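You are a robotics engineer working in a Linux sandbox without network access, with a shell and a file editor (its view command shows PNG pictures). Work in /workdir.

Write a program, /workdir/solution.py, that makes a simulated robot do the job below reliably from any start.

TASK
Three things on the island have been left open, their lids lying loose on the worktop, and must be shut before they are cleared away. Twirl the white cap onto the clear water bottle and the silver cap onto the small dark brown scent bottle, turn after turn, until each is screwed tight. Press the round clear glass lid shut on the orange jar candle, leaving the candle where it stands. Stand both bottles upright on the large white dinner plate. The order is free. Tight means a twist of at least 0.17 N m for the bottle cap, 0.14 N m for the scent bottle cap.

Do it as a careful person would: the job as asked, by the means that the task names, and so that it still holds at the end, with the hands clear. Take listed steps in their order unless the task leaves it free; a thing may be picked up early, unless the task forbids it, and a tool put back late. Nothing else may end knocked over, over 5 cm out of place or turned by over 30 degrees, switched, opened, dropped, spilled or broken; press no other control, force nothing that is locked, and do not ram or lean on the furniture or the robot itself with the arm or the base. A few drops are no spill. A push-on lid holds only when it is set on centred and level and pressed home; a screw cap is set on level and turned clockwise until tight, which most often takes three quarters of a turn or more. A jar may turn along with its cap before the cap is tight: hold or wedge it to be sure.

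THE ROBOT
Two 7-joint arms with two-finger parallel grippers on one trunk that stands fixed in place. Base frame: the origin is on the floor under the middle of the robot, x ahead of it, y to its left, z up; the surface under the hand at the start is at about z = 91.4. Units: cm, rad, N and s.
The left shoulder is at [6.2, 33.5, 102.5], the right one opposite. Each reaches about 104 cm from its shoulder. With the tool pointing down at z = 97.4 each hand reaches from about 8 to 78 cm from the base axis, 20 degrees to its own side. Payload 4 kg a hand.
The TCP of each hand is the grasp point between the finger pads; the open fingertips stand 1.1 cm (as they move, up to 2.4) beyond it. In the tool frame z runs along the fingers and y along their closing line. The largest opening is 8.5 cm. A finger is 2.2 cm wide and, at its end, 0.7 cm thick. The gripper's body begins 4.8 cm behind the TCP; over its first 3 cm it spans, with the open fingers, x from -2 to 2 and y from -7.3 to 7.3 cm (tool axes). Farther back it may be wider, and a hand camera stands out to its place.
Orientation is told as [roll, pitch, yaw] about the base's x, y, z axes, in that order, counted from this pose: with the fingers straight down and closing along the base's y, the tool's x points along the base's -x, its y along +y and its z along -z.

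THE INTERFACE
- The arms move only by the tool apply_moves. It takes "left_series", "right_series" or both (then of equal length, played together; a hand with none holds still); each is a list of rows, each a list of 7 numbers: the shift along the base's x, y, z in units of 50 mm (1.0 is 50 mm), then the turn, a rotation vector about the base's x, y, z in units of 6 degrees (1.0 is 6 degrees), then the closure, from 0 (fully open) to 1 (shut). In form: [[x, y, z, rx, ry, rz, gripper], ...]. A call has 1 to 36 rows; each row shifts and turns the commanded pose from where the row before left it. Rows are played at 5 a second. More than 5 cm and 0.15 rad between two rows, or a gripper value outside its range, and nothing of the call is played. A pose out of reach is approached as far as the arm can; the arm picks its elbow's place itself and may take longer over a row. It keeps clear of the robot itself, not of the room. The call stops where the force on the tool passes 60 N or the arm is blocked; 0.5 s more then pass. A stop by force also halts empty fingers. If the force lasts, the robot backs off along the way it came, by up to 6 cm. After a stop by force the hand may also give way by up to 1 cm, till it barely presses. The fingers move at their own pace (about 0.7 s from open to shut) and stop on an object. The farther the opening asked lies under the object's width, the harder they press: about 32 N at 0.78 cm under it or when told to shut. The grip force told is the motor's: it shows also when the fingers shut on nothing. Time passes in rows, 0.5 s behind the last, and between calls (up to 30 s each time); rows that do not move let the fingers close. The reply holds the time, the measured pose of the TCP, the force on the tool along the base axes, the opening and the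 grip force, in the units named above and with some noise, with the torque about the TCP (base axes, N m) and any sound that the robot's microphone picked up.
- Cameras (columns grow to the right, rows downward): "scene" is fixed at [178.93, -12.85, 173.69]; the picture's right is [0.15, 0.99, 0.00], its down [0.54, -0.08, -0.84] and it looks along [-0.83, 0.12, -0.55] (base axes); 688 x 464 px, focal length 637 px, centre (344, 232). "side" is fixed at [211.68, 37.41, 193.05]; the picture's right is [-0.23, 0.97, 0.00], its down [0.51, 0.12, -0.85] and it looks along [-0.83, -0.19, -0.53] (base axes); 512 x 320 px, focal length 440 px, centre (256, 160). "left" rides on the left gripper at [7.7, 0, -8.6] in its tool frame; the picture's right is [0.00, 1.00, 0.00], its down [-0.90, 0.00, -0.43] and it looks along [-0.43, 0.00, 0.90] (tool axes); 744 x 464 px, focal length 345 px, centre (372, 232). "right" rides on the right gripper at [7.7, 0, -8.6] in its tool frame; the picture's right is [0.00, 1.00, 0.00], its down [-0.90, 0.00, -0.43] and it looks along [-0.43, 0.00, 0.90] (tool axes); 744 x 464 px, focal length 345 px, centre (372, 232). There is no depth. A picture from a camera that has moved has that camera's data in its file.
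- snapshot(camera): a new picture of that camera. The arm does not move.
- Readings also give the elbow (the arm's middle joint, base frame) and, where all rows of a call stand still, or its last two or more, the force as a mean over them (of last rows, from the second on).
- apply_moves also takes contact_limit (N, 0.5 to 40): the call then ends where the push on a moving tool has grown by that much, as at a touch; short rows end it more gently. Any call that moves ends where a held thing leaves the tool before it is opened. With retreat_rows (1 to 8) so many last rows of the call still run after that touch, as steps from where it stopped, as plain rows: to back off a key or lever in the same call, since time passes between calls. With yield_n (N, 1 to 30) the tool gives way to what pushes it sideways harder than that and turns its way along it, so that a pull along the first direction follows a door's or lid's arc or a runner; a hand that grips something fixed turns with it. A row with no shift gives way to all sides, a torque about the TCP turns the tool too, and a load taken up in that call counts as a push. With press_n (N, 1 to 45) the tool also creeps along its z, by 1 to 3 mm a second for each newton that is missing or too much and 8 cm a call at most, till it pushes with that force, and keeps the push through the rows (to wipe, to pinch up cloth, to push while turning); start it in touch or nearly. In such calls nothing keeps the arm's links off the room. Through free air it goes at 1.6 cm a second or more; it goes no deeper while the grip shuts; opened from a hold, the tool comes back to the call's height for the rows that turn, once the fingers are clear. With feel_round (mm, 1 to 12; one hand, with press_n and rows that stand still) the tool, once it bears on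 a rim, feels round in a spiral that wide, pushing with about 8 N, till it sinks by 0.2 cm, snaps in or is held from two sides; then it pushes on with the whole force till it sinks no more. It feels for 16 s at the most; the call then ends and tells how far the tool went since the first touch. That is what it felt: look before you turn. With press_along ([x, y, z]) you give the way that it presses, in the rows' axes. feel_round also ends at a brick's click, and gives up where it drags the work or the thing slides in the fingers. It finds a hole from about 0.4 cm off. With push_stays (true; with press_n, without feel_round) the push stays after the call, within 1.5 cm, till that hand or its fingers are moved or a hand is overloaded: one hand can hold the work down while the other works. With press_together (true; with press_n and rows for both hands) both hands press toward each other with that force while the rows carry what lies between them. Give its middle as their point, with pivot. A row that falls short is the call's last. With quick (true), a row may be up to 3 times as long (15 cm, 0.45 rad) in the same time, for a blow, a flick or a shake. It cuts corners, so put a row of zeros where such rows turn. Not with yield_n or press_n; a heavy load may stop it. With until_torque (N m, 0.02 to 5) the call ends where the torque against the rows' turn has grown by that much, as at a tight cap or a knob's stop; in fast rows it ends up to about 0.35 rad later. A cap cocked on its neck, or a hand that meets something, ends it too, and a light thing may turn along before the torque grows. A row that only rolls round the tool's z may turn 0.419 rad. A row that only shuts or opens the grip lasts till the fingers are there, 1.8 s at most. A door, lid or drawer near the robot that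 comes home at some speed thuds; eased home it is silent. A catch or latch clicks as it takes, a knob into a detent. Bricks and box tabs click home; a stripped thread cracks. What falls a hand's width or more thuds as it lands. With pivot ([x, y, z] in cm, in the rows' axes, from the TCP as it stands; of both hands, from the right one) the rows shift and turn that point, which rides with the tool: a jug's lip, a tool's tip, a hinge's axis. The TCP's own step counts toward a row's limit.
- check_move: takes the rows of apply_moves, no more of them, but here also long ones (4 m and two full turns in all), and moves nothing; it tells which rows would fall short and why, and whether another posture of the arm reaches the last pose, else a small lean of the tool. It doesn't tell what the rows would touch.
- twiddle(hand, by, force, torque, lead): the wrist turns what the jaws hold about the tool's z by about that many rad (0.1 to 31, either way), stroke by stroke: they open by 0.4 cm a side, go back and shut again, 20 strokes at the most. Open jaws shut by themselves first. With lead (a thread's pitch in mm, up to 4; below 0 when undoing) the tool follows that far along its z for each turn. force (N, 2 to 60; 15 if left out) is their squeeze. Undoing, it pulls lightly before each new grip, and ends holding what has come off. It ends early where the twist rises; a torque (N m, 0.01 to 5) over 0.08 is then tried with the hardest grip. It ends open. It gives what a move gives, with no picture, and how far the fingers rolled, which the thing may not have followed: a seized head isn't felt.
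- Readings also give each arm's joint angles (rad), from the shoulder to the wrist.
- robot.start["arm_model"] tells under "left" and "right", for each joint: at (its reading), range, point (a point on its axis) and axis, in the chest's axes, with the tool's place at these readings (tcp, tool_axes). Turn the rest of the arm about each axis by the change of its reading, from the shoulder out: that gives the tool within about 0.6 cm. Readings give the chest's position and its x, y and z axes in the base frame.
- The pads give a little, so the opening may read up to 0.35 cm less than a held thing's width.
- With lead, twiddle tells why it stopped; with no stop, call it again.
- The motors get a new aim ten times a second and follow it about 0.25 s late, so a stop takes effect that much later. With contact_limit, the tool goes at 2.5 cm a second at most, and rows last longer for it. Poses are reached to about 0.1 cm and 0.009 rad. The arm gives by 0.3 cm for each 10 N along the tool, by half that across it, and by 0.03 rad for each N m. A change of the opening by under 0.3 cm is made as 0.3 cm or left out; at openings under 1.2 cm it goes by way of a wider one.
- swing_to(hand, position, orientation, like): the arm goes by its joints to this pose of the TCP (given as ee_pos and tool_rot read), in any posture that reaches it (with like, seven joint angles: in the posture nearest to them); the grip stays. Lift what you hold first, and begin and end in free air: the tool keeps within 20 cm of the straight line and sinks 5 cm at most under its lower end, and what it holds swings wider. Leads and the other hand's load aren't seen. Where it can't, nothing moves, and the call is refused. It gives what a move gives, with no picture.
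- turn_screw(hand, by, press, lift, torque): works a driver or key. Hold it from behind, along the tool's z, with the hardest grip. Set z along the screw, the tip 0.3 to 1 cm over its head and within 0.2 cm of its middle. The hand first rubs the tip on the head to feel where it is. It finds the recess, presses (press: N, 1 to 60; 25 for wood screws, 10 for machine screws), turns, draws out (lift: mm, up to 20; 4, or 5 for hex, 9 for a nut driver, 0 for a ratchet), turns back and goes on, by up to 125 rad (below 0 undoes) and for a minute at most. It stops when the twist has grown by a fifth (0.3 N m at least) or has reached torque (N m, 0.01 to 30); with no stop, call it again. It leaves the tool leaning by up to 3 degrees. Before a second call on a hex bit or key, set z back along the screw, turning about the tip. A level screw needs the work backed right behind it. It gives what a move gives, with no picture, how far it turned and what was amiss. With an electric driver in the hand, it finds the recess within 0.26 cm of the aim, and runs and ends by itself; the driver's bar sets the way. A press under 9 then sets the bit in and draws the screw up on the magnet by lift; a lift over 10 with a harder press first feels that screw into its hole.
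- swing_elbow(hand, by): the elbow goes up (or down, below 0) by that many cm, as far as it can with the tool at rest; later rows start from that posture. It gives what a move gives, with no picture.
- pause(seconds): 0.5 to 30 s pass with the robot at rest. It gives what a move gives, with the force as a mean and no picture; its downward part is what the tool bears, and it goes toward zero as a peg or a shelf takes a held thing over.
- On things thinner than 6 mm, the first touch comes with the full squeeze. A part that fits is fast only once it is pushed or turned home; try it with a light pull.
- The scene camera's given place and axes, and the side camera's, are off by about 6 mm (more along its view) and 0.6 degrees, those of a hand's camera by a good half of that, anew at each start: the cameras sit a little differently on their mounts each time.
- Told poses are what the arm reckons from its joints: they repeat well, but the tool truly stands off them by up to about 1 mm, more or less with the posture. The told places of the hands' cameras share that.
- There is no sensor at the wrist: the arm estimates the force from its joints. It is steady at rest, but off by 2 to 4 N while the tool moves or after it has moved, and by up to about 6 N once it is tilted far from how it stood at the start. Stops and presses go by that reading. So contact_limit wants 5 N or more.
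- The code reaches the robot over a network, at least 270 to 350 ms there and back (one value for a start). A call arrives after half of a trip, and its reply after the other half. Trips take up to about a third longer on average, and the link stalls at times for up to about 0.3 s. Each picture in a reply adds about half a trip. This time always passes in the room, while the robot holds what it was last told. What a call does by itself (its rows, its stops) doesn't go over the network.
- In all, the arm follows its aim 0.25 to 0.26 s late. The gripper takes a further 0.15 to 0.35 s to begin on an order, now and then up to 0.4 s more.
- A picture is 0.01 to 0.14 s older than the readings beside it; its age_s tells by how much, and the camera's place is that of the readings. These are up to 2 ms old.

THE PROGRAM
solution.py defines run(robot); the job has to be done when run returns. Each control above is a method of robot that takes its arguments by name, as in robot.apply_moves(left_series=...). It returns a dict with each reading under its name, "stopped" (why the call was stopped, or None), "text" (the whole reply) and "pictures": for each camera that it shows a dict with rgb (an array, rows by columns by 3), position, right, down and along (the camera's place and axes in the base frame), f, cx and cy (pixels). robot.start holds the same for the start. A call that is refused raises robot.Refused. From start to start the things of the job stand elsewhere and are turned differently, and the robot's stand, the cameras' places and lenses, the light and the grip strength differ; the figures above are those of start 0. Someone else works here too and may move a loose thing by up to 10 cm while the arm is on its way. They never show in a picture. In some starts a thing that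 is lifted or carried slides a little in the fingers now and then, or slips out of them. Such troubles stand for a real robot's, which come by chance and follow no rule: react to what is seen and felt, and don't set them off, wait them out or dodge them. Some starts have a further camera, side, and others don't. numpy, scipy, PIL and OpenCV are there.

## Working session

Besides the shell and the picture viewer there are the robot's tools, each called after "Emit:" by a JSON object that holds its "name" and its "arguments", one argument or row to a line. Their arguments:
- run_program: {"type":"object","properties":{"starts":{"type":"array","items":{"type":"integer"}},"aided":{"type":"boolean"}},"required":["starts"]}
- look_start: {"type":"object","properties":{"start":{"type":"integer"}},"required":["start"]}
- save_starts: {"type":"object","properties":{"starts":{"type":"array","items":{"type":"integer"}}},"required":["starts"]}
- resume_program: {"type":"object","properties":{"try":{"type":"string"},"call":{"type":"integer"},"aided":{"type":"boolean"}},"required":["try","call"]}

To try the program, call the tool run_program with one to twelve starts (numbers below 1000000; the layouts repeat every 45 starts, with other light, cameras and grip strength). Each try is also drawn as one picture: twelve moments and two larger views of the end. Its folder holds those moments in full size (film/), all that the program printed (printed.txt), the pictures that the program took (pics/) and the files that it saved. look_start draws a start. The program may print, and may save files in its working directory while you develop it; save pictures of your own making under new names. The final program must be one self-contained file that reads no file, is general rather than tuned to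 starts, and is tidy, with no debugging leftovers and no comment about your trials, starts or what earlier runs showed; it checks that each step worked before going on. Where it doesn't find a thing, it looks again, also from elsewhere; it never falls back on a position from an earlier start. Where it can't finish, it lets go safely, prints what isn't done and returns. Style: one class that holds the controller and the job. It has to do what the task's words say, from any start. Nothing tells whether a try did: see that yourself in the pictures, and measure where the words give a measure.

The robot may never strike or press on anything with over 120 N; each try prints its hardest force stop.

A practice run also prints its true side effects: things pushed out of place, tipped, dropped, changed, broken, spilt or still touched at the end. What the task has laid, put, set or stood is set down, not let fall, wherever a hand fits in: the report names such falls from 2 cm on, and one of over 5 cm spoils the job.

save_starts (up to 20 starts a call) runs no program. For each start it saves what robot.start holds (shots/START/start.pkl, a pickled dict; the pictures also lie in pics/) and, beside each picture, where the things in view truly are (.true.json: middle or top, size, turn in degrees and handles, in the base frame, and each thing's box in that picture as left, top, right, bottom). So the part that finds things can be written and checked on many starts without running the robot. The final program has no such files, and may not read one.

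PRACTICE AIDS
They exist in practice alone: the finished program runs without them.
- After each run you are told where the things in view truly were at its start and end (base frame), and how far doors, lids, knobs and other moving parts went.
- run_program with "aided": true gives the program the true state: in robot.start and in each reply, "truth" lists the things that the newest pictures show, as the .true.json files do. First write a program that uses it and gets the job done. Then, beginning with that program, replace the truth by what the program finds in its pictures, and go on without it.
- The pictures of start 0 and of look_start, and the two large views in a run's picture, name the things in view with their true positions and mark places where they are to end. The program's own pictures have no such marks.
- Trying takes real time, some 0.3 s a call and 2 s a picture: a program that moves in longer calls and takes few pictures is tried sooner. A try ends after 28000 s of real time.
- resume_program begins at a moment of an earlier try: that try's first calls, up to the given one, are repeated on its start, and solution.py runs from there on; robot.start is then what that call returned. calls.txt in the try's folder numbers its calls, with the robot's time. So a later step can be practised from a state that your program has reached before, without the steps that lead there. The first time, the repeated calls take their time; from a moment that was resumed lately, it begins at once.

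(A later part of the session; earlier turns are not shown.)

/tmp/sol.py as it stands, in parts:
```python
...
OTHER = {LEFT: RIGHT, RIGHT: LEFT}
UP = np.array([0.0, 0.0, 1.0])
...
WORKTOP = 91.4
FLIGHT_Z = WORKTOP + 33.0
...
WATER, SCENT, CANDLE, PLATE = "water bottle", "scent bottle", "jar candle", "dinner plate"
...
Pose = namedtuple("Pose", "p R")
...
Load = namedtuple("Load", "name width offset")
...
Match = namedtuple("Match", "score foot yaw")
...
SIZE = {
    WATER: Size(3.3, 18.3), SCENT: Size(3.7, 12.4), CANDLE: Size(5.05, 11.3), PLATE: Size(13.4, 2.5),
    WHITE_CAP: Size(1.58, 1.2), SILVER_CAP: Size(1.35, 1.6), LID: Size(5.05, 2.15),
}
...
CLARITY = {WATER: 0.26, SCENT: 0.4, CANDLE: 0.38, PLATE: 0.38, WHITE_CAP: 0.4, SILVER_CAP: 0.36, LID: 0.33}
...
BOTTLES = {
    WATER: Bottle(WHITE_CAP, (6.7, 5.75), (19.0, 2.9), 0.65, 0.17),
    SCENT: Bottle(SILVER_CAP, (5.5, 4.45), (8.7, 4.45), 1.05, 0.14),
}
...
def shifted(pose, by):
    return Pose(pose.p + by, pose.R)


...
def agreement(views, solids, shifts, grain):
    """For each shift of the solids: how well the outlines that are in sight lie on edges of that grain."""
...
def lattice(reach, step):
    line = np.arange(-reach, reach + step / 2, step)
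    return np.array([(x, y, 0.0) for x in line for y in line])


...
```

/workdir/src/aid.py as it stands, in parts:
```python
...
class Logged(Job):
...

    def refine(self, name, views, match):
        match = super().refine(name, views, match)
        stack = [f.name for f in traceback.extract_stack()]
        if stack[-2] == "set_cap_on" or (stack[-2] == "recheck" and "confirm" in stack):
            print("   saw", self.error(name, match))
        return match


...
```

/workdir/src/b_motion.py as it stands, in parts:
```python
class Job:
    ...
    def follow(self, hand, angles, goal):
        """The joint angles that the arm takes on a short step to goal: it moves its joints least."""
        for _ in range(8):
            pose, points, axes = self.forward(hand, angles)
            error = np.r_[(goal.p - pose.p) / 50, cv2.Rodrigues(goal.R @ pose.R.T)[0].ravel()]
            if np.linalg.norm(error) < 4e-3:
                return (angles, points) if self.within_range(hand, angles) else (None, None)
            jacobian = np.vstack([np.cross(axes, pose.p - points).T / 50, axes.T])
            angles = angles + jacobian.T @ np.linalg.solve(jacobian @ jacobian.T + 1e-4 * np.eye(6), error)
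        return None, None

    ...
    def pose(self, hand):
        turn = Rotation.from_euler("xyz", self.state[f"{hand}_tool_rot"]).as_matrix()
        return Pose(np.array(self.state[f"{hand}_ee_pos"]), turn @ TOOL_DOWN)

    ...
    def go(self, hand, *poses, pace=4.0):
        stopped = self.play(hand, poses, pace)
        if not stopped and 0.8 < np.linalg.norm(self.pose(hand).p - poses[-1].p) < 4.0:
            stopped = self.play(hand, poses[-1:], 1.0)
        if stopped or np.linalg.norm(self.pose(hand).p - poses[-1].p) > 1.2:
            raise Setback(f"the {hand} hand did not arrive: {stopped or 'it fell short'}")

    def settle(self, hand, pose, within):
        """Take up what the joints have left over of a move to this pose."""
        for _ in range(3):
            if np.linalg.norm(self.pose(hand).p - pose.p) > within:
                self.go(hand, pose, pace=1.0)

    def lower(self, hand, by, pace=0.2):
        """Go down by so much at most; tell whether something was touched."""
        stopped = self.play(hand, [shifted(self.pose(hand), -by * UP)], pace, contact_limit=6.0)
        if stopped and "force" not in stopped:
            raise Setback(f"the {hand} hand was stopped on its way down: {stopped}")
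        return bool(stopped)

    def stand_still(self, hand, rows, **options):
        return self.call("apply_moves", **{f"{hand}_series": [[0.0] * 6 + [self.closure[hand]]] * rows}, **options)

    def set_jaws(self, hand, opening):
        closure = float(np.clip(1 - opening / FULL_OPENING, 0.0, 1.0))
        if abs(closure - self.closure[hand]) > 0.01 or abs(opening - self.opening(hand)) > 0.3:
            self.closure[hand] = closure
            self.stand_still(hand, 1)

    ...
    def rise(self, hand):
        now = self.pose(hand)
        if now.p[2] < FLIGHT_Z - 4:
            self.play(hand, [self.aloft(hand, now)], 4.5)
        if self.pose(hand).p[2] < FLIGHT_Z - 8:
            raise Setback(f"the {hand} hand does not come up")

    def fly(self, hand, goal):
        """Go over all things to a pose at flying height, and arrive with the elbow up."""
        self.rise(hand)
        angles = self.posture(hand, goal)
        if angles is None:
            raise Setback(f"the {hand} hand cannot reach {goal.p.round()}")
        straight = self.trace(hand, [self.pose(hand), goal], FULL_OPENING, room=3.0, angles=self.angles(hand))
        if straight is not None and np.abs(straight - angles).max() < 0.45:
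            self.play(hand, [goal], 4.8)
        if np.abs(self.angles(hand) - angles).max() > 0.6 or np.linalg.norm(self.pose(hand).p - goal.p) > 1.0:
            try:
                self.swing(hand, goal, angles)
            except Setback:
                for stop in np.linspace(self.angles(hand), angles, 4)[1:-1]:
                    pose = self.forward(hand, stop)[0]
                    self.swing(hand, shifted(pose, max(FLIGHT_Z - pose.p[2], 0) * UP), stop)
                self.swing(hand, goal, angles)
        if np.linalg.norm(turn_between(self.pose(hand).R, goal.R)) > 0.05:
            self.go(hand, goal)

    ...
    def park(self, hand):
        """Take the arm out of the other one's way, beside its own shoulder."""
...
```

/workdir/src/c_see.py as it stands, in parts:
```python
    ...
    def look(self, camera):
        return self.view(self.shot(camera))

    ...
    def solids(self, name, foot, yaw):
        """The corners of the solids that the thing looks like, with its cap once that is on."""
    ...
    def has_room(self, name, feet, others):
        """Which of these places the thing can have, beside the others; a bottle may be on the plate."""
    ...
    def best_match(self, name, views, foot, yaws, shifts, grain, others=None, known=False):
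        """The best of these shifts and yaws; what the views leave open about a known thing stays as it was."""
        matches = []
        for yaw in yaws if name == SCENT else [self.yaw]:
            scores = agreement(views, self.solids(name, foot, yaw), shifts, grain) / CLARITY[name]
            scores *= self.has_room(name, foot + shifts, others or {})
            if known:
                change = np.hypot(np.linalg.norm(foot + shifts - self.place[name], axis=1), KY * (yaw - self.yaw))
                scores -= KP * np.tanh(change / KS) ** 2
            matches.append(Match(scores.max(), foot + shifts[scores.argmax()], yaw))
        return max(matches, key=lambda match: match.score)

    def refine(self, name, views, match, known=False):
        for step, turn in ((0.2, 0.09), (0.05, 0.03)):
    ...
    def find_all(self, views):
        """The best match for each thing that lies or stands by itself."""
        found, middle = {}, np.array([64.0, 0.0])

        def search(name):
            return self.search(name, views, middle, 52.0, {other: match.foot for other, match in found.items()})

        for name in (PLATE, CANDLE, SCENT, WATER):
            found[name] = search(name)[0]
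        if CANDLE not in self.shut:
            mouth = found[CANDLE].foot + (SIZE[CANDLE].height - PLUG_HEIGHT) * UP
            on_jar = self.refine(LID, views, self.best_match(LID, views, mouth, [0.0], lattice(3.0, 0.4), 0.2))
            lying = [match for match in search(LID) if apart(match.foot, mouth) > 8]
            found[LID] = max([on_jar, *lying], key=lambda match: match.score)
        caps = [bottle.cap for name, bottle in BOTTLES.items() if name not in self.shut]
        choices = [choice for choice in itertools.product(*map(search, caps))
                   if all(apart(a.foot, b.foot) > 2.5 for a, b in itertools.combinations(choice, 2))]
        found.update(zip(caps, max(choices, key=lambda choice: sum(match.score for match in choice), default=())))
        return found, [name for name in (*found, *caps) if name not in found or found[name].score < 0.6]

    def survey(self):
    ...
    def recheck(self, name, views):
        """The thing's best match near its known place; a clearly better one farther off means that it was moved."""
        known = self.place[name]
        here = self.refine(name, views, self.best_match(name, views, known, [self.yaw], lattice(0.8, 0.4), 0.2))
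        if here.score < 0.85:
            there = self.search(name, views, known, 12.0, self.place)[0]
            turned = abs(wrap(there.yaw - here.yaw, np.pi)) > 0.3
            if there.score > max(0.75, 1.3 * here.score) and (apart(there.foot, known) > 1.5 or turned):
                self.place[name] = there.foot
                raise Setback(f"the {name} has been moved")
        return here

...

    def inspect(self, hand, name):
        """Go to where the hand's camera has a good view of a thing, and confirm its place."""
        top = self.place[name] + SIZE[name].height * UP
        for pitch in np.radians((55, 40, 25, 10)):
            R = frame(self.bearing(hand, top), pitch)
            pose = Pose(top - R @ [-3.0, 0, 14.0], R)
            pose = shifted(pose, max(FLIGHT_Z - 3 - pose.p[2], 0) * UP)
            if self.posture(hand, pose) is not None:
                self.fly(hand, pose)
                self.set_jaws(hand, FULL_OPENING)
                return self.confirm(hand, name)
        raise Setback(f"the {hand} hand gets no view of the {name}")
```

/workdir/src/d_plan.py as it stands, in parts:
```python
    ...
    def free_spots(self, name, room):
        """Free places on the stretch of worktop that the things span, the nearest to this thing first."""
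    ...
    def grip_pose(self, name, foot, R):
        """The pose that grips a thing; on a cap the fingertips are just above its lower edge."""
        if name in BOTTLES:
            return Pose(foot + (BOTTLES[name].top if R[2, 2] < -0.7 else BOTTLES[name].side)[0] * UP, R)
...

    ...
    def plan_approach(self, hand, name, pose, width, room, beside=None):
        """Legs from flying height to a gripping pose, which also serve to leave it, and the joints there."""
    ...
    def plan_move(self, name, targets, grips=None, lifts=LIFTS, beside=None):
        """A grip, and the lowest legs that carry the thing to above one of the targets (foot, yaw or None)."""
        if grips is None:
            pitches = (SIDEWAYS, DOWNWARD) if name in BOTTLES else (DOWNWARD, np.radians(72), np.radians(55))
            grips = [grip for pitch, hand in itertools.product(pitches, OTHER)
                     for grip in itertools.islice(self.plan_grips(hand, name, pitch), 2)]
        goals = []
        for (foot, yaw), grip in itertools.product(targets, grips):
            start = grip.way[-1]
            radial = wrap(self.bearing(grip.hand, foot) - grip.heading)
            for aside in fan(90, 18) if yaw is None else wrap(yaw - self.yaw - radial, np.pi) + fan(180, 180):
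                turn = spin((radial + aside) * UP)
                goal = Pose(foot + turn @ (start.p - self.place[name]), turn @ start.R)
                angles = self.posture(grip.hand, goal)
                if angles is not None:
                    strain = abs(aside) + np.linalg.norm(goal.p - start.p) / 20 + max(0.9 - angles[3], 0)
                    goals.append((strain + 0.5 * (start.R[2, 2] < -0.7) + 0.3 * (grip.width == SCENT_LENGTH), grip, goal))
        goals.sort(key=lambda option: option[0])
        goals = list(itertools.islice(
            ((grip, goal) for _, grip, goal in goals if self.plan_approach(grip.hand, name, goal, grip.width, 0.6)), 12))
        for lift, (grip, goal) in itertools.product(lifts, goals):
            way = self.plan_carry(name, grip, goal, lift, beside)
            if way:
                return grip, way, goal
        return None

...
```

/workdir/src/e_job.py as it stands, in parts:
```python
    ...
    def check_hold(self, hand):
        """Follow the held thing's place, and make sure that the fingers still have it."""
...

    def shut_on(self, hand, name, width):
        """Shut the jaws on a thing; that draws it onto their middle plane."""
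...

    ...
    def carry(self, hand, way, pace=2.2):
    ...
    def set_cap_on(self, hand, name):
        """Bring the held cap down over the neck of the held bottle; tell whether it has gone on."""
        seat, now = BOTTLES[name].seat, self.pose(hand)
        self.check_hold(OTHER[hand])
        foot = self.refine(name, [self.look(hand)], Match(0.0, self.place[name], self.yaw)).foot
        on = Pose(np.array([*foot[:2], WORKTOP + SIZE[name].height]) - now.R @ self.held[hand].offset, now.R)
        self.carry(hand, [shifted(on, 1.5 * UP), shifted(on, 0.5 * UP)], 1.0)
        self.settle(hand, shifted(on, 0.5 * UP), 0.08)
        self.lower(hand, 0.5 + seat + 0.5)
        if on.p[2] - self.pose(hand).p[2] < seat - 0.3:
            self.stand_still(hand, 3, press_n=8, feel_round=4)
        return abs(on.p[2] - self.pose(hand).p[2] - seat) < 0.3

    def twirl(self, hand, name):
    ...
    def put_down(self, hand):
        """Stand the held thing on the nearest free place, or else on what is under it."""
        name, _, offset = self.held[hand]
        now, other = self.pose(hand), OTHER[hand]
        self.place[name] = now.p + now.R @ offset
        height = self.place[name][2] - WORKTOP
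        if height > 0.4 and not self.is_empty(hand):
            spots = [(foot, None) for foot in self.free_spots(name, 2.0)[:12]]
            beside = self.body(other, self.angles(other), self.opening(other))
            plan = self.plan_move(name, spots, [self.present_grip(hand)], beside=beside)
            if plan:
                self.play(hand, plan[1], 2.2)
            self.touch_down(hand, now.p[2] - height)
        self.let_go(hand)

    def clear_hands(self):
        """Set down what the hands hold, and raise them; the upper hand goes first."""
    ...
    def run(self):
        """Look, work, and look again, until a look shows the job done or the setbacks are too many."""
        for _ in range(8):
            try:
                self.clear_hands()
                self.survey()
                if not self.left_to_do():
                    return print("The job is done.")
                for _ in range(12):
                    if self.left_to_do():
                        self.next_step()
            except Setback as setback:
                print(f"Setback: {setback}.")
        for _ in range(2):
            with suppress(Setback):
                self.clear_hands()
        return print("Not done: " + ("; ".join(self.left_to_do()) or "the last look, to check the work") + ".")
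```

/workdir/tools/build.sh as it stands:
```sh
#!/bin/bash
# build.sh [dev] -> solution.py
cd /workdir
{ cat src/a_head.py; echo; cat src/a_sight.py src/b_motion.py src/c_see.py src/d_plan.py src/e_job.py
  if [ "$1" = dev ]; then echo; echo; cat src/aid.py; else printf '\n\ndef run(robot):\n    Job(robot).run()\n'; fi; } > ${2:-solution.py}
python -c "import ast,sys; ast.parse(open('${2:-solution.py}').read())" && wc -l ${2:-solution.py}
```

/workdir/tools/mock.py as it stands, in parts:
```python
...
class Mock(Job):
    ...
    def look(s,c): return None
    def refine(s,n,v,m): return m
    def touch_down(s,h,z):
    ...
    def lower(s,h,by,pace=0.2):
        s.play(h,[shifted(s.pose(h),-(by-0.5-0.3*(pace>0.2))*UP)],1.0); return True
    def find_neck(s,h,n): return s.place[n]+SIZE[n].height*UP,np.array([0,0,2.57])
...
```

```bash
cd /workdir; python - <<'EOF'
import re
def sub(path, old, new):
    s = open(path).read()
    assert s.count(old) == 1, (path, s.count(old), old)
    open(path, "w").write(s.replace(old, new))

sub("src/c_see.py", '''        matches = []
        for yaw in yaws if name == SCENT else [self.yaw]:
            scores = agreement(views, self.solids(name, foot, yaw), shifts, grain) / CLARITY[name]
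            scores *= self.has_room(name, foot + shifts, others or {})
            if known:
                change = np.hypot(np.linalg.norm(foot + shifts - self.place[name], axis=1), KY * (yaw - self.yaw))
                scores -= KP * np.tanh(change / KS) ** 2
            matches.append(Match(scores.max(), foot + shifts[scores.argmax()], yaw))
        return max(matches, key=lambda match: match.score)
''', '''        matches = []
        for yaw in yaws if name == SCENT else [self.yaw]:
            merits = scores = agreement(views, self.solids(name, foot, yaw), shifts, grain) / CLARITY[name]
            scores *= self.has_room(name, foot + shifts, others or {})
            if known:
                change = np.hypot(np.linalg.norm(foot + shifts - self.place[name], axis=1), 4 * (yaw - self.yaw))
                merits = scores - 0.3 * np.tanh(change / 0.5) ** 2
            best = merits.argmax()
            matches.append((merits[best], Match(scores[best], foot + shifts[best], yaw)))
        return max(matches, key=lambda pair: pair[0])[1]
''')
sub("src/c_see.py", '''        here = self.refine(name, views, self.best_match(name, views, known, [self.yaw], lattice(0.8, 0.4), 0.2))
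''', '''        rough = self.best_match(name, views, known, [self.yaw], lattice(0.8, 0.4), 0.2, known=True)
        here = self.refine(name, views, rough, known=True)
''')
sub("src/c_see.py", '''        return found, [name for name in (*found, *caps) if name not in found or found[name].score < 0.6]
''', '''        return found, [name for name in dict.fromkeys((*found, *caps)) if name not in found or found[name].score < 0.6]
''')
sub("src/c_see.py", '''    def inspect(self, hand, name):
''', '''    def follow_creep(self, hand, view):
        """Measure how far the held cap has crept along the fingers."""
        name, width, offset = self.held[hand]
        now = self.pose(hand)
        shifts = np.array([(0.0, y, z) for y in (-0.1, 0.0, 0.1) for z in np.arange(-1.6, 1.0, 0.04)])
        match = self.best_match(name, [view], now.p + now.R @ offset, [0.0], shifts @ now.R.T, 0.03)
        if match.score > 0.55:
            self.held[hand] = Load(name, width, np.array([*offset[:2], (match.foot - now.p) @ now.R[:, 2]]))

    def inspect(self, hand, name):
''')
sub("src/e_job.py", '''        seat, now = BOTTLES[name].seat, self.pose(hand)
        self.check_hold(OTHER[hand])
        foot = self.refine(name, [self.look(hand)], Match(0.0, self.place[name], self.yaw)).foot
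        on = Pose(np.array([*foot[:2], WORKTOP + SIZE[name].height]) - now.R @ self.held[hand].offset, now.R)
        self.carry(hand, [shifted(on, 1.5 * UP), shifted(on, 0.5 * UP)], 1.0)
        self.settle(hand, shifted(on, 0.5 * UP), 0.08)
        self.lower(hand, 0.5 + seat + 0.5)
        if on.p[2] - self.pose(hand).p[2] < seat - 0.3:
            self.stand_still(hand, 3, press_n=8, feel_round=4)
        return abs(on.p[2] - self.pose(hand).p[2] - seat) < 0.3
''', '''        (cap, _, _, seat, _), now, view = BOTTLES[name], self.pose(hand), self.look(hand)
        self.check_hold(OTHER[hand])
        self.follow_creep(hand, view)
        foot = self.refine(name, [view], Match(0.0, self.place[name], self.yaw)).foot
        neck = np.array([*foot[:2], WORKTOP + SIZE[name].height])
        on = Pose(neck - now.R @ self.held[hand].offset, now.R)
        self.carry(hand, [shifted(on, 1.5 * UP), shifted(on, 0.5 * UP)], 1.0)
        self.settle(hand, shifted(on, 0.5 * UP), 0.08)
        if not self.lower(hand, 0.5 + seat + 0.9):
            return False
        if on.p[2] - self.pose(hand).p[2] < seat - 0.3:
            self.stand_still(hand, 3, press_n=8, feel_round=4)
        if on.p[2] - self.pose(hand).p[2] < seat - 0.3:
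            return False
        self.check_hold(hand)
        proper = self.grip_pose(cap, self.place[cap] * [1, 1, 0] + (neck[2] - seat) * UP, now.R)
        if abs(proper.p[2] - self.pose(hand).p[2]) > 0.3:
            self.set_jaws(hand, self.held[hand].width + 0.8)
            self.place[cap][2] = neck[2] - seat
            self.go(hand, shifted(self.pose(hand), (proper.p[2] - self.pose(hand).p[2]) * UP), pace=0.3)
            self.shut_on(hand, cap, self.held[hand].width)
        return True
''')
sub("src/b_motion.py", '''        if stopped and "force" not in stopped:
''', '''        if stopped and ("force" not in stopped or "other arm" in stopped):
''')
sub("src/d_plan.py", '''        goals = list(itertools.islice(
            ((grip, goal) for _, grip, goal in goals if self.plan_approach(grip.hand, name, goal, grip.width, 0.6)), 12))
''', '''        goals = list(itertools.islice(((grip, goal) for _, grip, goal in goals
                                       if self.plan_approach(grip.hand, name, goal, grip.width, 0.6, beside)), 12))
''')
sub("src/e_job.py", '''self.free_spots(name, 2.0)[:12]]''', '''self.free_spots(name, 3.0)]''')
sub("src/e_job.py", '''            self.rise(hand)

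    def left_to_do''', '''            self.rise(hand)
            if self.pose(OTHER[hand]).p[2] < FLIGHT_Z - 8:
                self.park(hand)

    def left_to_do''')
sub("src/e_job.py", '''        for _ in range(8):
            try:
                self.clear_hands()''', '''        setbacks = []
        for _ in range(10):
            try:
                self.clear_hands()''')
sub("src/e_job.py", '''                print(f"Setback: {setback}.")
''', '''                print(f"Setback: {setback}.")
                setbacks.append(str(setback))
                if setbacks[-3:] == [str(setback)] * 3:
                    break
''')
sub("src/aid.py", '''    def refine(self, name, views, match):
        match = super().refine(name, views, match)
''', '''    def follow_creep(self, hand, view):
        before = self.held[hand].offset
        super().follow_creep(hand, view)
        name, _, offset = self.held[hand]
        t, P = self.truth.get(name), self.pose(hand)
        true = t and ((np.array(t["centre"]) - P.p) @ P.R + [0, 0, SIZE[name].height / 2]).round(2).tolist()
        print("   creep %.2f" % (offset[2] - before[2]), "offset", offset.round(2).tolist(), "true", true)

    def refine(self, name, views, match, known=False):
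        match = super().refine(name, views, match, known)
''')
EOF
sed -i 's/    def refine(s,n,v,m): return m/    def refine(s,n,v,m,known=False): return m\n    def follow_creep(s,h,v): pass/; s/(by-0.5-0.3\*(pace>0.2))/(by-0.9+0.1*(pace>0.2))/' tools/mock.py
OMP_NUM_THREADS=1 tools/mockall.sh | cut -c1-200
```

```text
0 5.0s sw13 l:wa(12,w6) dip119 >(50,-10)h2 l:wa(0,w6) c >(98,23)h11 r:sc(-29,w7) >(50,14)h7 r:sc(19,w7) c r:sc(19,w7) >(49,14)h2 l:sc(-35,w4) >(91,25)h7 lid
1 1.4s sw12 l:wa(0,w6) dip118 c >(70,16)h7 l:sc(69,w4,top) >(29,3)h2 r:sc(69,w4) c >(63,18)h11 lid
2 2.4s sw10 l:wa(-12,w6) dip119 c >(78,1)h7 l:sc(-56,w4,top) >(48,20)h2 r:sc(22,w7) c >(72,6)h7 lid
3 8.0s sw10 l:wa(0,w6) dip117 >(44,-14)h2 l:wa(0,w6) c >(75,28)h7 r:sc(-20,w4) >(56,6)h2 r:sc(-0,w4) c >(67,28)h7 lid dip114
4 0.8s sw10 l:wa(-72,w6) dip118 c >(82,11)h7 r:sc(19,w4) c >(75,13)h7 lid
5 0.9s sw11 l:wa(24,w6) c >(72,31)h10 l:sc(80,w4,top) >(40,6)h2 r:sc(38,w7) c >(64,31)h7 lid
6 2.9s sw10 l:wa(0,w6) dip117 c >(100,22)h7 r:sc(9,w4) >(55,7)h2 r:sc(-0,w4) c l:sc(67,w4) >(92,23)h7 lid dip114
7 4.1s sw9 l:wa(-12,w6) c >(76,20)h7 l:sc(73,w4,top) >(50,24)h2 r:sc(27,w7) c >(68,22)h7 lid
8 8.7s sw10 l:sc(-16,w4,top) >(39,-13)h2 r:sc(59,w4) c l:sc(-35,w4) >(89,23)h17 l:wa(0,w6) >(55,-30)h2 l:wa(0,w6) c >(81,24)h11 lid
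9 7.4s sw11 r:wa(0,w3,top) >(37,-11)h7 l:wa(-24,w6) c >(85,24)h17 r:sc(8,w4,top) >(49,1)h2 r:sc(35,w4) c >(78,25)h7 lid dip118
10 2.5s sw10 l:wa(24,w6) >(47,-12)h2 l:wa(0,w6) c >(100,18)h7 l:sc(7,w4,top) >(43,20)h2 r:sc(16,w7) c >(92,20)h7 lid
11 4.6s sw9 l:sc(-28,w7) >(54,-4)h2 l:sc(-76,w4) c >(91,0)h7 r:wa(0,w3,top) >(45,-3)h2 l:wa(-24,w6) c >(84,3)h7 lid
12 2.8s sw10 l:wa(0,w6) dip119 >(38,6)h17 l:wa(-48,w6) c >(73,30)h7 r:sc(75,w7) c >(65,30)h7 lid
13 3.4s sw12 l:wa(60,w6) dip118 >(55,-20)h2 l:wa(12,w6) dip113 c >(103,11)h11 r:sc(-26,w4,top) >(51,-8)h2 l:sc(-19,w7) c >(95,13)h7 lid
14 0.8s sw11 l:wa(24,w6) c >(88,7)h7 r:sc(-70,w4,top) >(44,-2)h2 r:sc(55,w7) c >(81,10)h7 lid
15 19.9s sw7 l:wa(0,w6) dip117 c >(80,21)h7 l:sc(-4,w7) >(55,-4)h2 l:sc(-78,w4) c >(73,23)h7 lid
16 0.9s sw9 l:wa(-36,w6) c >(59,26)h7 l:sc(-58,w7) c >(51,27)h7 lid
17 1.8s sw11 l:wa(-60,w6) c >(78,20)h7 r:sc(79,w4,top) >(34,-4)h2 r:sc(55,w7) c >(71,22)h7 lid
18 0.6s sw10 l:wa(0,w6) dip117 c >(89,21)h11 r:sc(13,w4) c >(81,22)h7 lid
19 3.1s sw13 l:wa(0,w6) dip117 >(45,-2)h2 l:wa(-36,w6) c >(102,21)h7 l:sc(-4,w4) >(45,-10)h2 r:sc(67,w4) c l:sc(-35,w4) >(94,22)h7 lid
20 2.5s sw11 l:wa(0,w3,top) >(41,0)h2 l:wa(-36,w6) c >(86,26)h7 l:sc(-80,w4,top) >(53,0)h2 r:sc(20,w7) c >(78,27)h7 lid
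21 9.1s sw10 l:wa(0,w6) dip117 >(50,-9)h2 l:wa(0,w6) c >(97,24)h7 r:sc(16,w7) >(54,3)h2 r:sc(-14,w7) c >(89,25)h7 lid
22 2.2s sw10 l:wa(-72,w6) c >(69,17)h7 r:sc(62,w4) >(46,2)h7 r:sc(35,w4) dip106 c >(61,18)h7 lid
23 1.7s sw9 l:wa(0,w6) dip117 c >(96,15)h7 l:sc(52,w4) >(48,2)h2 r:sc(-21,w7) c >(88,13)h7 lid
24 4.7s sw10 l:wa(-72,w6) c >(95,21)h17 l:sc(-23,w4) >(58,11)h2 r:sc(-8,w7) c >(87,22)h7 lid
25 3.0s sw10 l:wa(-48,w6) c >(72,8)h7 r:sc(84,w4,top) >(45,2)h2 l:sc(-64,w4) c >(65,11)h7 lid
26 5.2s sw11 l:wa(-36,w6) c >(95,12)h10 r:sc(41,w4) >(59,9)h2 r:sc(55,w7) c >(87,14)h7 lid
27 15.8s sw10 l:wa(0,w6) dip117 >(54,-18)h2 l:wa(0,w6) c >(78,15)h7 r:sc(-49,w4) >(50,-2)h2 r:sc(35,w4) c >(71,18)h7 lid
28 0.9s sw11 r:wa(0,w3,top) >(54,-18)h2 l:wa(-48,w6) c >(84,12)h7 r:sc(63,w7) c >(77,15)h7 lid
29 3.1s sw9 l:wa(-12,w6) dip119 >(51,-9)h2 l:wa(0,w6) c >(93,20)h7 l:sc(54,w4,top) >(59,19)h2 r:sc(30,w7) c >(86,21)h7 lid
30 2.4s sw11 l:wa(-24,w6) c >(96,19)h7 r:sc(53,w4) >(59,15)h2 r:sc(35,w4) dip110 c >(88,20)h7 lid
31 1.3s sw10 l:wa(0,w6) dip119 >(38,-23)h2 l:wa(0,w6) c >(76,27)h11 r:sc(34,w7) c >(68,28)h7 lid
32 1.5s sw14 r:wa(0,w3,top) >(41,-18)h2 l:wa(0,w6) c >(103,15)h7 r:sc(73,w4) c l:sc(-28,w4) >(95,17)h7 lid
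33 2.8s sw8 l:wa(0,w6) dip117 c >(75,13)h7 l:sc(-38,w4) >(40,-20)h2 l:sc(-0,w4) c >(68,15)h7 lid
34 1.4s sw11 l:wa(-36,w6) c >(53,31)h7 l:sc(-36,w4) >(34,-8)h2 r:sc(48,w4) c >(45,32)h7 lid
35 0.8s sw9 l:wa(0,w6) dip117 c >(96,19)h7 r:sc(34,w7) c >(88,21)h7 lid
36 0.6s sw10 l:wa(-24,w6) c >(92,17)h10 r:sc(35,w4) c >(84,18)h7 lid
37 1.6s sw10 l:wa(0,w6) dip117 c >(98,11)h11 r:sc(-47,w4) >(56,10)h2 r:sc(-0,w4) c >(90,13)h7 lid
38 1.7s sw13 l:wa(24,w6) >(46,-19)h2 l:wa(0,w6) c >(95,31)h7 r:sc(100,w4,top) >(41,6)h2 r:sc(55,w7) c l:sc(-39,w7) >(87,31)h7 lid
39 2.4s sw12 r:wa(0,w3,top) >(48,-21)h2 l:wa(-36,w6) c >(63,28)h7 l:sc(-79,w4,top) >(37,-6)h2 r:sc(52,w4) c >(55,29)h7 lid
40 6.6s sw14 l:wa(36,w6) >(55,-18)h2 l:wa(12,w6) c >(69,21)h7 r:sc(32,w4) >(55,-6)h2 l:sc(-55,w7) c >(62,23)h7 lid
41 2.0s sw11 l:wa(-48,w6) c >(75,19)h7 r:sc(-62,w4,top) >(30,-3)h2 r:sc(55,w7) c >(67,21)h7 lid
42 1.9s sw10 l:wa(-24,w6) c >(74,33)h7 r:sc(6,w4) >(37,20)h2 r:sc(35,w4) c >(67,31)h7 lid
43 2.8s sw10 l:wa(0,w6) dip117 >(46,-12)h2 l:wa(0,w6) c >(76,7)h7 l:sc(-13,w4,top) >(54,20)h2 r:sc(27,w7) c >(70,12)h7 lid dip119
44 2.1s sw10 l:wa(0,w3,top) >(42,-4)h2 l:wa(-36,w6) c >(86,24)h7 r:sc(43,w4) c >(78,25)h7 lid
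```

```bash
cd /workdir; tools/build.sh dev
```

```text
1376 solution.py
```

Emit:
{"name": "run_program", "arguments": {
  "starts": [8,11,12,13,15,16,17,19,21,23,24,25],
  "aided": true
}}

```text
start 8: the program ran to its end; ended at 534 s after 210 calls; force stops 0; side effects: none; picture: runs/015_start8/film.png
truly, at the start (base frame, cm): room scent bottle middle [38.9, -13.0, 97.6], turned -70.0 degrees; jar candle middle [54.5, -6.8, 97.1], turned 171.0 degrees; dinner plate middle [84.9, 24.2, 92.6], turned -87.0 degrees; water bottle middle [56.8, -38.4, 100.5], turned -10.0 degrees; scent bottle cap middle [36.8, 10.0, 92.2], turned -90.0 degrees; bottle cap middle [36.8, -30.0, 92.0], turned -90.0 degrees
truly, at the end (base frame, cm): room scent bottle middle [88.2, 22.8, 98.2], turned -91.0 degrees; jar candle middle [54.5, -6.8, 97.1], turned 171.0 degrees; dinner plate middle [84.9, 24.2, 92.6], turned -87.0 degrees; water bottle middle [80.3, 24.1, 101.2], turned 42.0 degrees; candle lid middle [54.5, -6.8, 102.7], turned -32.0 degrees; bottle cap middle [80.3, 24.1, 110.0], turned 84.0 degrees
truly, parts that move: spray button slides from 0 (shut) to 3 (open) mm: -0 at the start, -0 to -0 on the way, -0 at the end; spray head slides from 0 (shut) to 70 (open) mm: -0 at the start, -0 to -0 on the way, -0 at the end
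lower r {'contact_limit': 6.0} p=[54.83, -6.34, 106.44] w=0.00 gf=31 F=[1.0, -1.6, 3.6] q=[0.5, 0.5, -0.0, 1.2, 0.0, 1.3, -0.0] stopped in row 7 (right hand): touch (4s)
  #194 t=499 _run_code/press_lid r {'press_n': 14, 'press_along': [0, 0, -1]} p=[54.84, -6.33, 106.4] w=0.00 gf=27 F=[-0.2, -2.5, 14.0] q=[0.5, 0.5, -0.0, 1.2, 0.0, 1.3, -0.0]  (4s)
  #195 t=501 _run_code/press_lid r {'press_n': 20, 'press_along': [0, 0, -1]} p=[54.82, -6.37, 106.31] w=0.00 gf=28 F=[-1.4, -3.7, 20.5] q=[0.5, 0.5, -0.0, 1.2, 0.0, 1.3, -0.0] heard: snap (5s)
  #196 t=503 _run_code/press_lid r  p=[55.04, -6.41, 111.07] w=0.00 gf=30 F=[-1.1, -0.7, 1.3] q=[0.5, 0.5, -0.0, 1.0, 0.0, 1.5, 0.0]  (4s)
  #197 t=504 _run_code/press_lid r  p=[54.96, -6.34, 112.26] w=0.00 gf=31 F=[-0.7, -1.0, 1.6] q=[0.5, 0.5, -0.0, 1.0, 0.0, 1.5, -0.0]  (2s)
  #198 t=506 _run_code/clear_hands r  p=[54.46, -6.59, 115.27] w=0.00 gf=31 F=[0.1, 0.1, 0.6] q=[0.5, 0.5, -0.0, 0.9, 0.0, 1.6, -0.0]  (2s)
  #199 t=507 clear_hands/rise r  p=[54.45, -6.56, 124.44] w=0.00 gf=30 F=[1.2, -0.8, 2.2] q=[0.5, 0.4, -0.0, 0.8, 0.0, 1.6, -0.0]  (2s)
  #200 t=512 fly/swing r  p=[29.15, -60.58, 128.41] w=0.00 gf=30 F=[-0.2, -1.9, 0.7] q=[-0.7, -0.0, 0.1, 1.1, -0.0, 1.8, 0.0]  (7s)
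  #201 t=516 fly/swing l  p=[42.02, 17.96, 134.02] w=8.51 gf=0 F=[1.5, 0.8, 1.3] q=[0.3, -0.0, -0.2, 1.0, 0.1, 1.7, -0.2]  (7s)
  #203 t=519 survey/fly l  p=[67.97, 12.07, 131.1] w=8.51 gf=0 F=[0.7, 0.2, 0.9] q=[0.3, 0.3, -0.1, 0.9, 0.2, 1.1, -0.2]  (5s)
  #205 t=524 fly/swing l  p=[29.21, 60.59, 128.41] w=8.51 gf=0 F=[0.4, 1.6, 1.1] q=[-0.7, -0.0, 0.2, 1.1, 0.0, 1.8, 0.0]  (9s)
  #206 t=528 fly/swing r  p=[41.93, -17.97, 134.03] w=0.00 gf=31 F=[1.1, -1.7, 2.8] q=[0.3, -0.0, -0.1, 1.0, 0.1, 1.7, -0.2]  (7s)
  #207 t=530 survey/set_jaws r  p=[41.97, -17.98, 133.94] w=8.51 gf=0 F=[0.5, -0.9, 1.8] q=[0.3, -0.0, -0.1, 1.1, 0.1, 1.7, -0.2]  (3s)
  #209 t=534 survey/fly r  p=[68.07, -12.04, 131.18] w=8.51 gf=0 F=[0.8, -0.9, 1.2] q=[0.3, 0.4, -0.1, 0.9, 0.2, 1.2, -0.1]  (4s)
   mounts {'left': [-0.34, 0.25, 0.37, -0.16, -0.06, -0.1], 'right': [-0.12, -0.15, -0.15, -0.32, -0.02, 0.07], 'scene': [0.53, 0.13, 0.37, 0.39, -0.14, 0.01]}
   found dinner plate [84.8, 24.2, 91.4] s=1.06 err=[-0.15, -0.05, 0.0]
   found jar candle [54.4, -6.6, 91.4] s=1.02 err=[-0.15, 0.15, 0.0]
   found scent bottle [88.1, 22.8, 92.0] s=1.09 err=[-0.1, 0.05, 0.0] yaw err -4
   found water bottle [80.1, 24.2, 92.0] s=1.23 err=[-0.15, 0.05, 0.0]
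   missing [] 10s
The job is done.

start 11: the program ran to its end; ended at 439 s after 172 calls; force stops 0; side effects: none; picture: runs/015_start11/film.png
truly, at the start (base frame, cm): room scent bottle middle [53.7, -3.9, 97.6], turned -156.0 degrees; jar candle middle [47.8, -16.8, 97.1], turned 86.0 degrees; dinner plate middle [87.7, 2.6, 92.6], turned 91.0 degrees; water bottle middle [64.2, -35.2, 100.5], turned 107.0 degrees; scent bottle cap middle [39.3, 10.0, 92.2], turned -90.0 degrees; bottle cap middle [39.3, -30.0, 92.0], turned -90.0 degrees
truly, at the end (base frame, cm): room scent bottle middle [90.9, 0.4, 98.2], turned -39.0 degrees; jar candle middle [47.8, -16.8, 97.1], turned 86.0 degrees; dinner plate middle [87.7, 2.6, 92.6], turned 91.0 degrees; water bottle middle [83.8, 3.6, 101.2], turned -174.0 degrees; bottle cap middle [83.8, 3.6, 110.0], turned 72.0 degrees; candle lid middle [47.8, -16.8, 102.8], turned -26.0 degrees; scent bottle cap middle [90.9, 0.4, 103.9], turned 50.0 degrees
truly, parts that move: spray head slides from 0 (shut) to 70 (open) mm: -0 at the start, -0 to -0 on the way, -0 at the end; spray button slides from 0 (shut) to 3 (open) mm: -0 at the start, -0 to -0 on the way, -0 at the end
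0, 1.4, -0.0]  (3s)
  #155 t=404 _run_code/press_lid r  p=[48.72, -16.53, 108.34] w=0.00 gf=24 F=[-0.1, -1.7, 1.1] q=[0.3, 0.2, -0.1, 1.5, 0.0, 1.2, -0.0]  (2s)
  #156 t=407 touch_down/lower r {'contact_limit': 6.0} p=[48.74, -16.47, 106.47] w=0.00 gf=22 F=[-0.3, -0.1, 1.3] q=[0.3, 0.2, -0.1, 1.5, 0.0, 1.2, -0.0] heard: snap; stopped in row 9 (right hand): touch (5s)
  #157 t=409 _run_code/press_lid r {'press_n': 14, 'press_along': [0, 0, -1]} p=[48.74, -16.45, 106.46] w=0.00 gf=22 F=[-2.2, -1.5, 13.4] q=[0.3, 0.2, -0.1, 1.5, 0.0, 1.2, -0.0]  (5s)
  #158 t=411 _run_code/press_lid r  p=[48.66, -16.53, 111.52] w=0.00 gf=24 F=[0.1, -1.0, 0.4] q=[0.3, 0.2, -0.1, 1.4, 0.0, 1.3, 0.0]  (3s)
  #159 t=412 _run_code/press_lid r  p=[48.74, -16.4, 112.32] w=0.00 gf=24 F=[0.4, -0.4, 1.7] q=[0.3, 0.2, -0.1, 1.4, 0.0, 1.4, -0.0]  (2s)
  #160 t=413 _run_code/clear_hands r  p=[48.21, -16.62, 115.3] w=0.00 gf=24 F=[0.9, -0.2, 0.2] q=[0.3, 0.2, -0.1, 1.3, 0.0, 1.5, -0.0]  (2s)
  #161 t=415 clear_hands/rise r  p=[48.24, -16.61, 124.27] w=0.00 gf=25 F=[0.2, 0.1, 0.0] q=[0.3, 0.3, -0.1, 0.9, 0.0, 1.8, -0.0]  (3s)
  #162 t=419 fly/swing r  p=[29.11, -60.58, 128.37] w=0.00 gf=24 F=[0.4, -0.1, 0.2] q=[-0.6, -0.0, 0.3, 1.1, -0.0, 1.8, 0.0]  (8s)
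  #163 t=423 fly/swing l  p=[41.96, 17.98, 133.98] w=8.52 gf=0 F=[-1.7, 2.7, 1.7] q=[0.4, -0.0, -0.1, 1.0, 0.1, 1.7, -0.2]  (6s)
  #165 t=425 survey/fly l  p=[68.01, 12.02, 130.94] w=8.52 gf=0 F=[0.0, 2.1, 1.5] q=[0.4, 0.3, 0.0, 0.9, 0.1, 1.1, -0.1]  (4s)
  #167 t=430 fly/swing l  p=[29.13, 60.6, 128.43] w=8.52 gf=0 F=[0.2, -0.3, 0.3] q=[-0.7, -0.0, 0.2, 1.1, -0.0, 1.8, 0.0]  (7s)
  #168 t=434 fly/swing r  p=[41.96, -17.98, 133.98] w=0.00 gf=24 F=[-0.6, 0.5, 0.9] q=[0.4, -0.0, -0.1, 1.1, 0.1, 1.7, -0.2]  (6s)
  #169 t=436 survey/set_jaws r  p=[41.97, -18.03, 134.01] w=8.52 gf=0 F=[-0.4, 0.5, 0.9] q=[0.4, -0.0, -0.1, 1.1, 0.1, 1.7, -0.2]  (2s)
  #171 t=439 survey/fly r  p=[68.06, -11.96, 130.94] w=8.52 gf=0 F=[-0.6, 0.7, -0.6] q=[0.4, 0.4, 0.0, 0.9, 0.1, 1.2, -0.1]  (3s)
   mounts {'left': [-0.3, 0.04, -0.41, 0.15, -0.33, 0.06], 'right': [-0.0, -0.16, 0.07, -0.11, 0.31, 0.13], 'scene': [-0.04, -0.43, -0.11, -0.37, 0.41, 0.05]}
   found dinner plate [87.7, 2.6, 91.4] s=0.94 err=[0.0, 0.0, 0.0]
   found jar candle [47.8, -16.8, 91.4] s=1.03 err=[-0.05, 0.0, 0.0]
   found scent bottle [91.0, 0.2, 92.0] s=0.84 err=[0.05, -0.15, 0.0] yaw err 3
   found water bottle [83.9, 3.4, 92.0] s=0.92 err=[0.1, -0.15, 0.0]
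   missing [] 11s
The job is done.

start 12: the program ran to its end; ended at 402 s after 151 calls; force stops 0; side effects: none; picture: runs/015_start12/film.png
truly, at the start (base frame, cm): room scent bottle middle [44.5, -4.8, 97.6], turned -159.0 degrees; jar candle middle [62.6, -2.9, 97.1], turned 174.0 degrees; dinner plate middle [69.1, 30.8, 92.6], turned -81.0 degrees; water bottle middle [38.0, -29.9, 100.5], turned 139.0 degrees; bottle cap middle [40.3, -20.0, 92.0], turned -90.0 degrees; scent bottle cap middle [40.3, 20.0, 92.2], turned -90.0 degrees
truly, at the end (base frame, cm): room scent bottle middle [65.4, 30.2, 98.2], turned 135.0 degrees; jar candle middle [62.6, -2.9, 97.1], turned 174.0 degrees; dinner plate middle [69.1, 30.8, 92.6], turned -81.0 degrees; water bottle middle [72.2, 29.6, 101.2], turned -165.0 degrees; candle lid middle [62.6, -2.9, 102.8], turned -88.0 degrees
truly, parts that move: spray head slides from 0 (shut) to 70 (open) mm: -0 at the start, -0 to -0 on the way, -0 at the end; spray button slides from 0 (shut) to 3 (open) mm: -0 at the start, -0 to -0 on the way, -0 at the end; right base unit door turns from 0 (shut) to 108 (open) degrees: 0 at the start, 0 to 0 on the way, 0 at the end; left base unit door turns from 0 (shut) to 108 (open) degrees: 0 at the start, 0 to 0 on the way, 0 at the end
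0, 1.0, -0.0]  (2s)
  #134 t=368 touch_down/lower r {'contact_limit': 6.0} p=[62.82, -2.93, 106.54] w=0.00 gf=23 F=[0.5, -1.8, 2.2] q=[0.5, 0.5, -0.0, 1.2, 0.0, 1.0, -0.0] heard: snap; stopped in row 9 (right hand): touch (5s)
  #135 t=370 _run_code/press_lid r {'press_n': 14, 'press_along': [0, 0, -1]} p=[62.81, -2.93, 106.53] w=0.00 gf=29 F=[-1.9, -2.7, 13.0] q=[0.5, 0.5, -0.0, 1.2, 0.0, 1.0, -0.0]  (4s)
  #136 t=371 _run_code/press_lid r  p=[62.96, -2.59, 111.3] w=0.00 gf=23 F=[1.4, -2.2, 0.6] q=[0.5, 0.5, -0.0, 1.1, 0.0, 1.1, -0.0]  (2s)
  #137 t=373 _run_code/press_lid r  p=[62.9, -2.7, 112.48] w=0.00 gf=23 F=[0.4, -0.2, -1.5] q=[0.5, 0.5, -0.0, 1.0, 0.0, 1.2, -0.0]  (1s)
  #138 t=374 _run_code/clear_hands r  p=[61.78, -3.32, 115.17] w=0.00 gf=23 F=[1.3, -0.9, -1.6] q=[0.5, 0.5, -0.0, 1.0, 0.0, 1.2, -0.0]  (2s)
  #139 t=375 clear_hands/rise r  p=[61.82, -3.25, 124.41] w=0.00 gf=23 F=[-1.0, -2.0, -0.1] q=[0.5, 0.4, -0.0, 0.9, 0.0, 1.2, -0.0]  (2s)
  #140 t=380 fly/swing r  p=[29.06, -60.55, 128.38] w=0.00 gf=23 F=[1.3, -0.1, 0.3] q=[-0.7, -0.0, 0.2, 1.1, -0.0, 1.8, 0.0]  (7s)
  #141 t=384 fly/swing l  p=[41.99, 17.98, 134.02] w=4.08 gf=0 F=[-0.2, -1.1, -2.0] q=[0.3, -0.0, -0.2, 1.0, 0.1, 1.7, -0.2]  (7s)
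  #142 t=386 survey/set_jaws l  p=[42.01, 18.01, 134.02] w=8.51 gf=0 F=[-0.2, -1.2, -1.8] q=[0.3, -0.0, -0.2, 1.0, 0.1, 1.7, -0.2]  (3s)
  #144 t=388 survey/fly l  p=[68.05, 12.03, 131.01] w=8.51 gf=0 F=[-1.2, -1.6, -1.2] q=[0.3, 0.4, -0.1, 0.9, 0.2, 1.2, -0.2]  (4s)
  #146 t=392 fly/swing l  p=[29.13, 60.63, 128.46] w=8.51 gf=0 F=[-0.4, -0.4, 1.0] q=[-0.7, -0.0, 0.2, 1.1, 0.0, 1.8, 0.0]  (6s)
  #147 t=396 fly/swing r  p=[41.96, -17.99, 134.0] w=0.00 gf=23 F=[1.1, -2.4, 0.3] q=[0.3, -0.0, -0.2, 1.0, 0.1, 1.7, -0.2]  (5s)
  #148 t=398 survey/set_jaws r  p=[41.98, -17.95, 133.99] w=8.51 gf=0 F=[-1.0, -1.8, 1.2] q=[0.3, -0.0, -0.2, 1.0, 0.1, 1.7, -0.2]  (2s)
  #150 t=401 survey/fly r  p=[68.05, -11.99, 131.04] w=8.51 gf=0 F=[-1.0, -3.0, 1.7] q=[0.3, 0.4, -0.1, 0.9, 0.2, 1.2, -0.2]  (2s)
   mounts {'left': [-0.43, -0.42, -0.11, 0.1, 0.02, 0.3], 'right': [-0.09, 0.14, 0.31, -0.35, -0.41, 0.02], 'scene': [0.28, 0.05, -0.27, 0.01, -0.02, 0.4]}
   found dinner plate [69.2, 30.4, 91.4] s=0.93 err=[0.1, -0.35, 0.0]
   found jar candle [62.8, -3.1, 91.4] s=1.09 err=[0.15, -0.2, 0.0]
   found scent bottle [65.5, 30.0, 92.0] s=1.31 err=[0.1, -0.2, 0.0] yaw err -6
   found water bottle [72.2, 29.4, 92.0] s=1.16 err=[0.0, -0.2, 0.0]
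   missing [] 8s
The job is done.

start 13: the program ran to its end; ended at 453 s after 167 calls; force stops 0; side effects: none; picture: runs/015_start13/film.png
truly, at the start (base frame, cm): room scent bottle middle [57.6, -5.6, 97.6], turned -178.0 degrees; jar candle middle [79.0, -26.3, 97.1], turned 96.0 degrees; dinner plate middle [99.6, 12.8, 92.6], turned 9.0 degrees; water bottle middle [58.1, -15.5, 100.5], turned -47.0 degrees; scent bottle cap middle [60.1, 0.0, 92.2], turned -90.0 degrees
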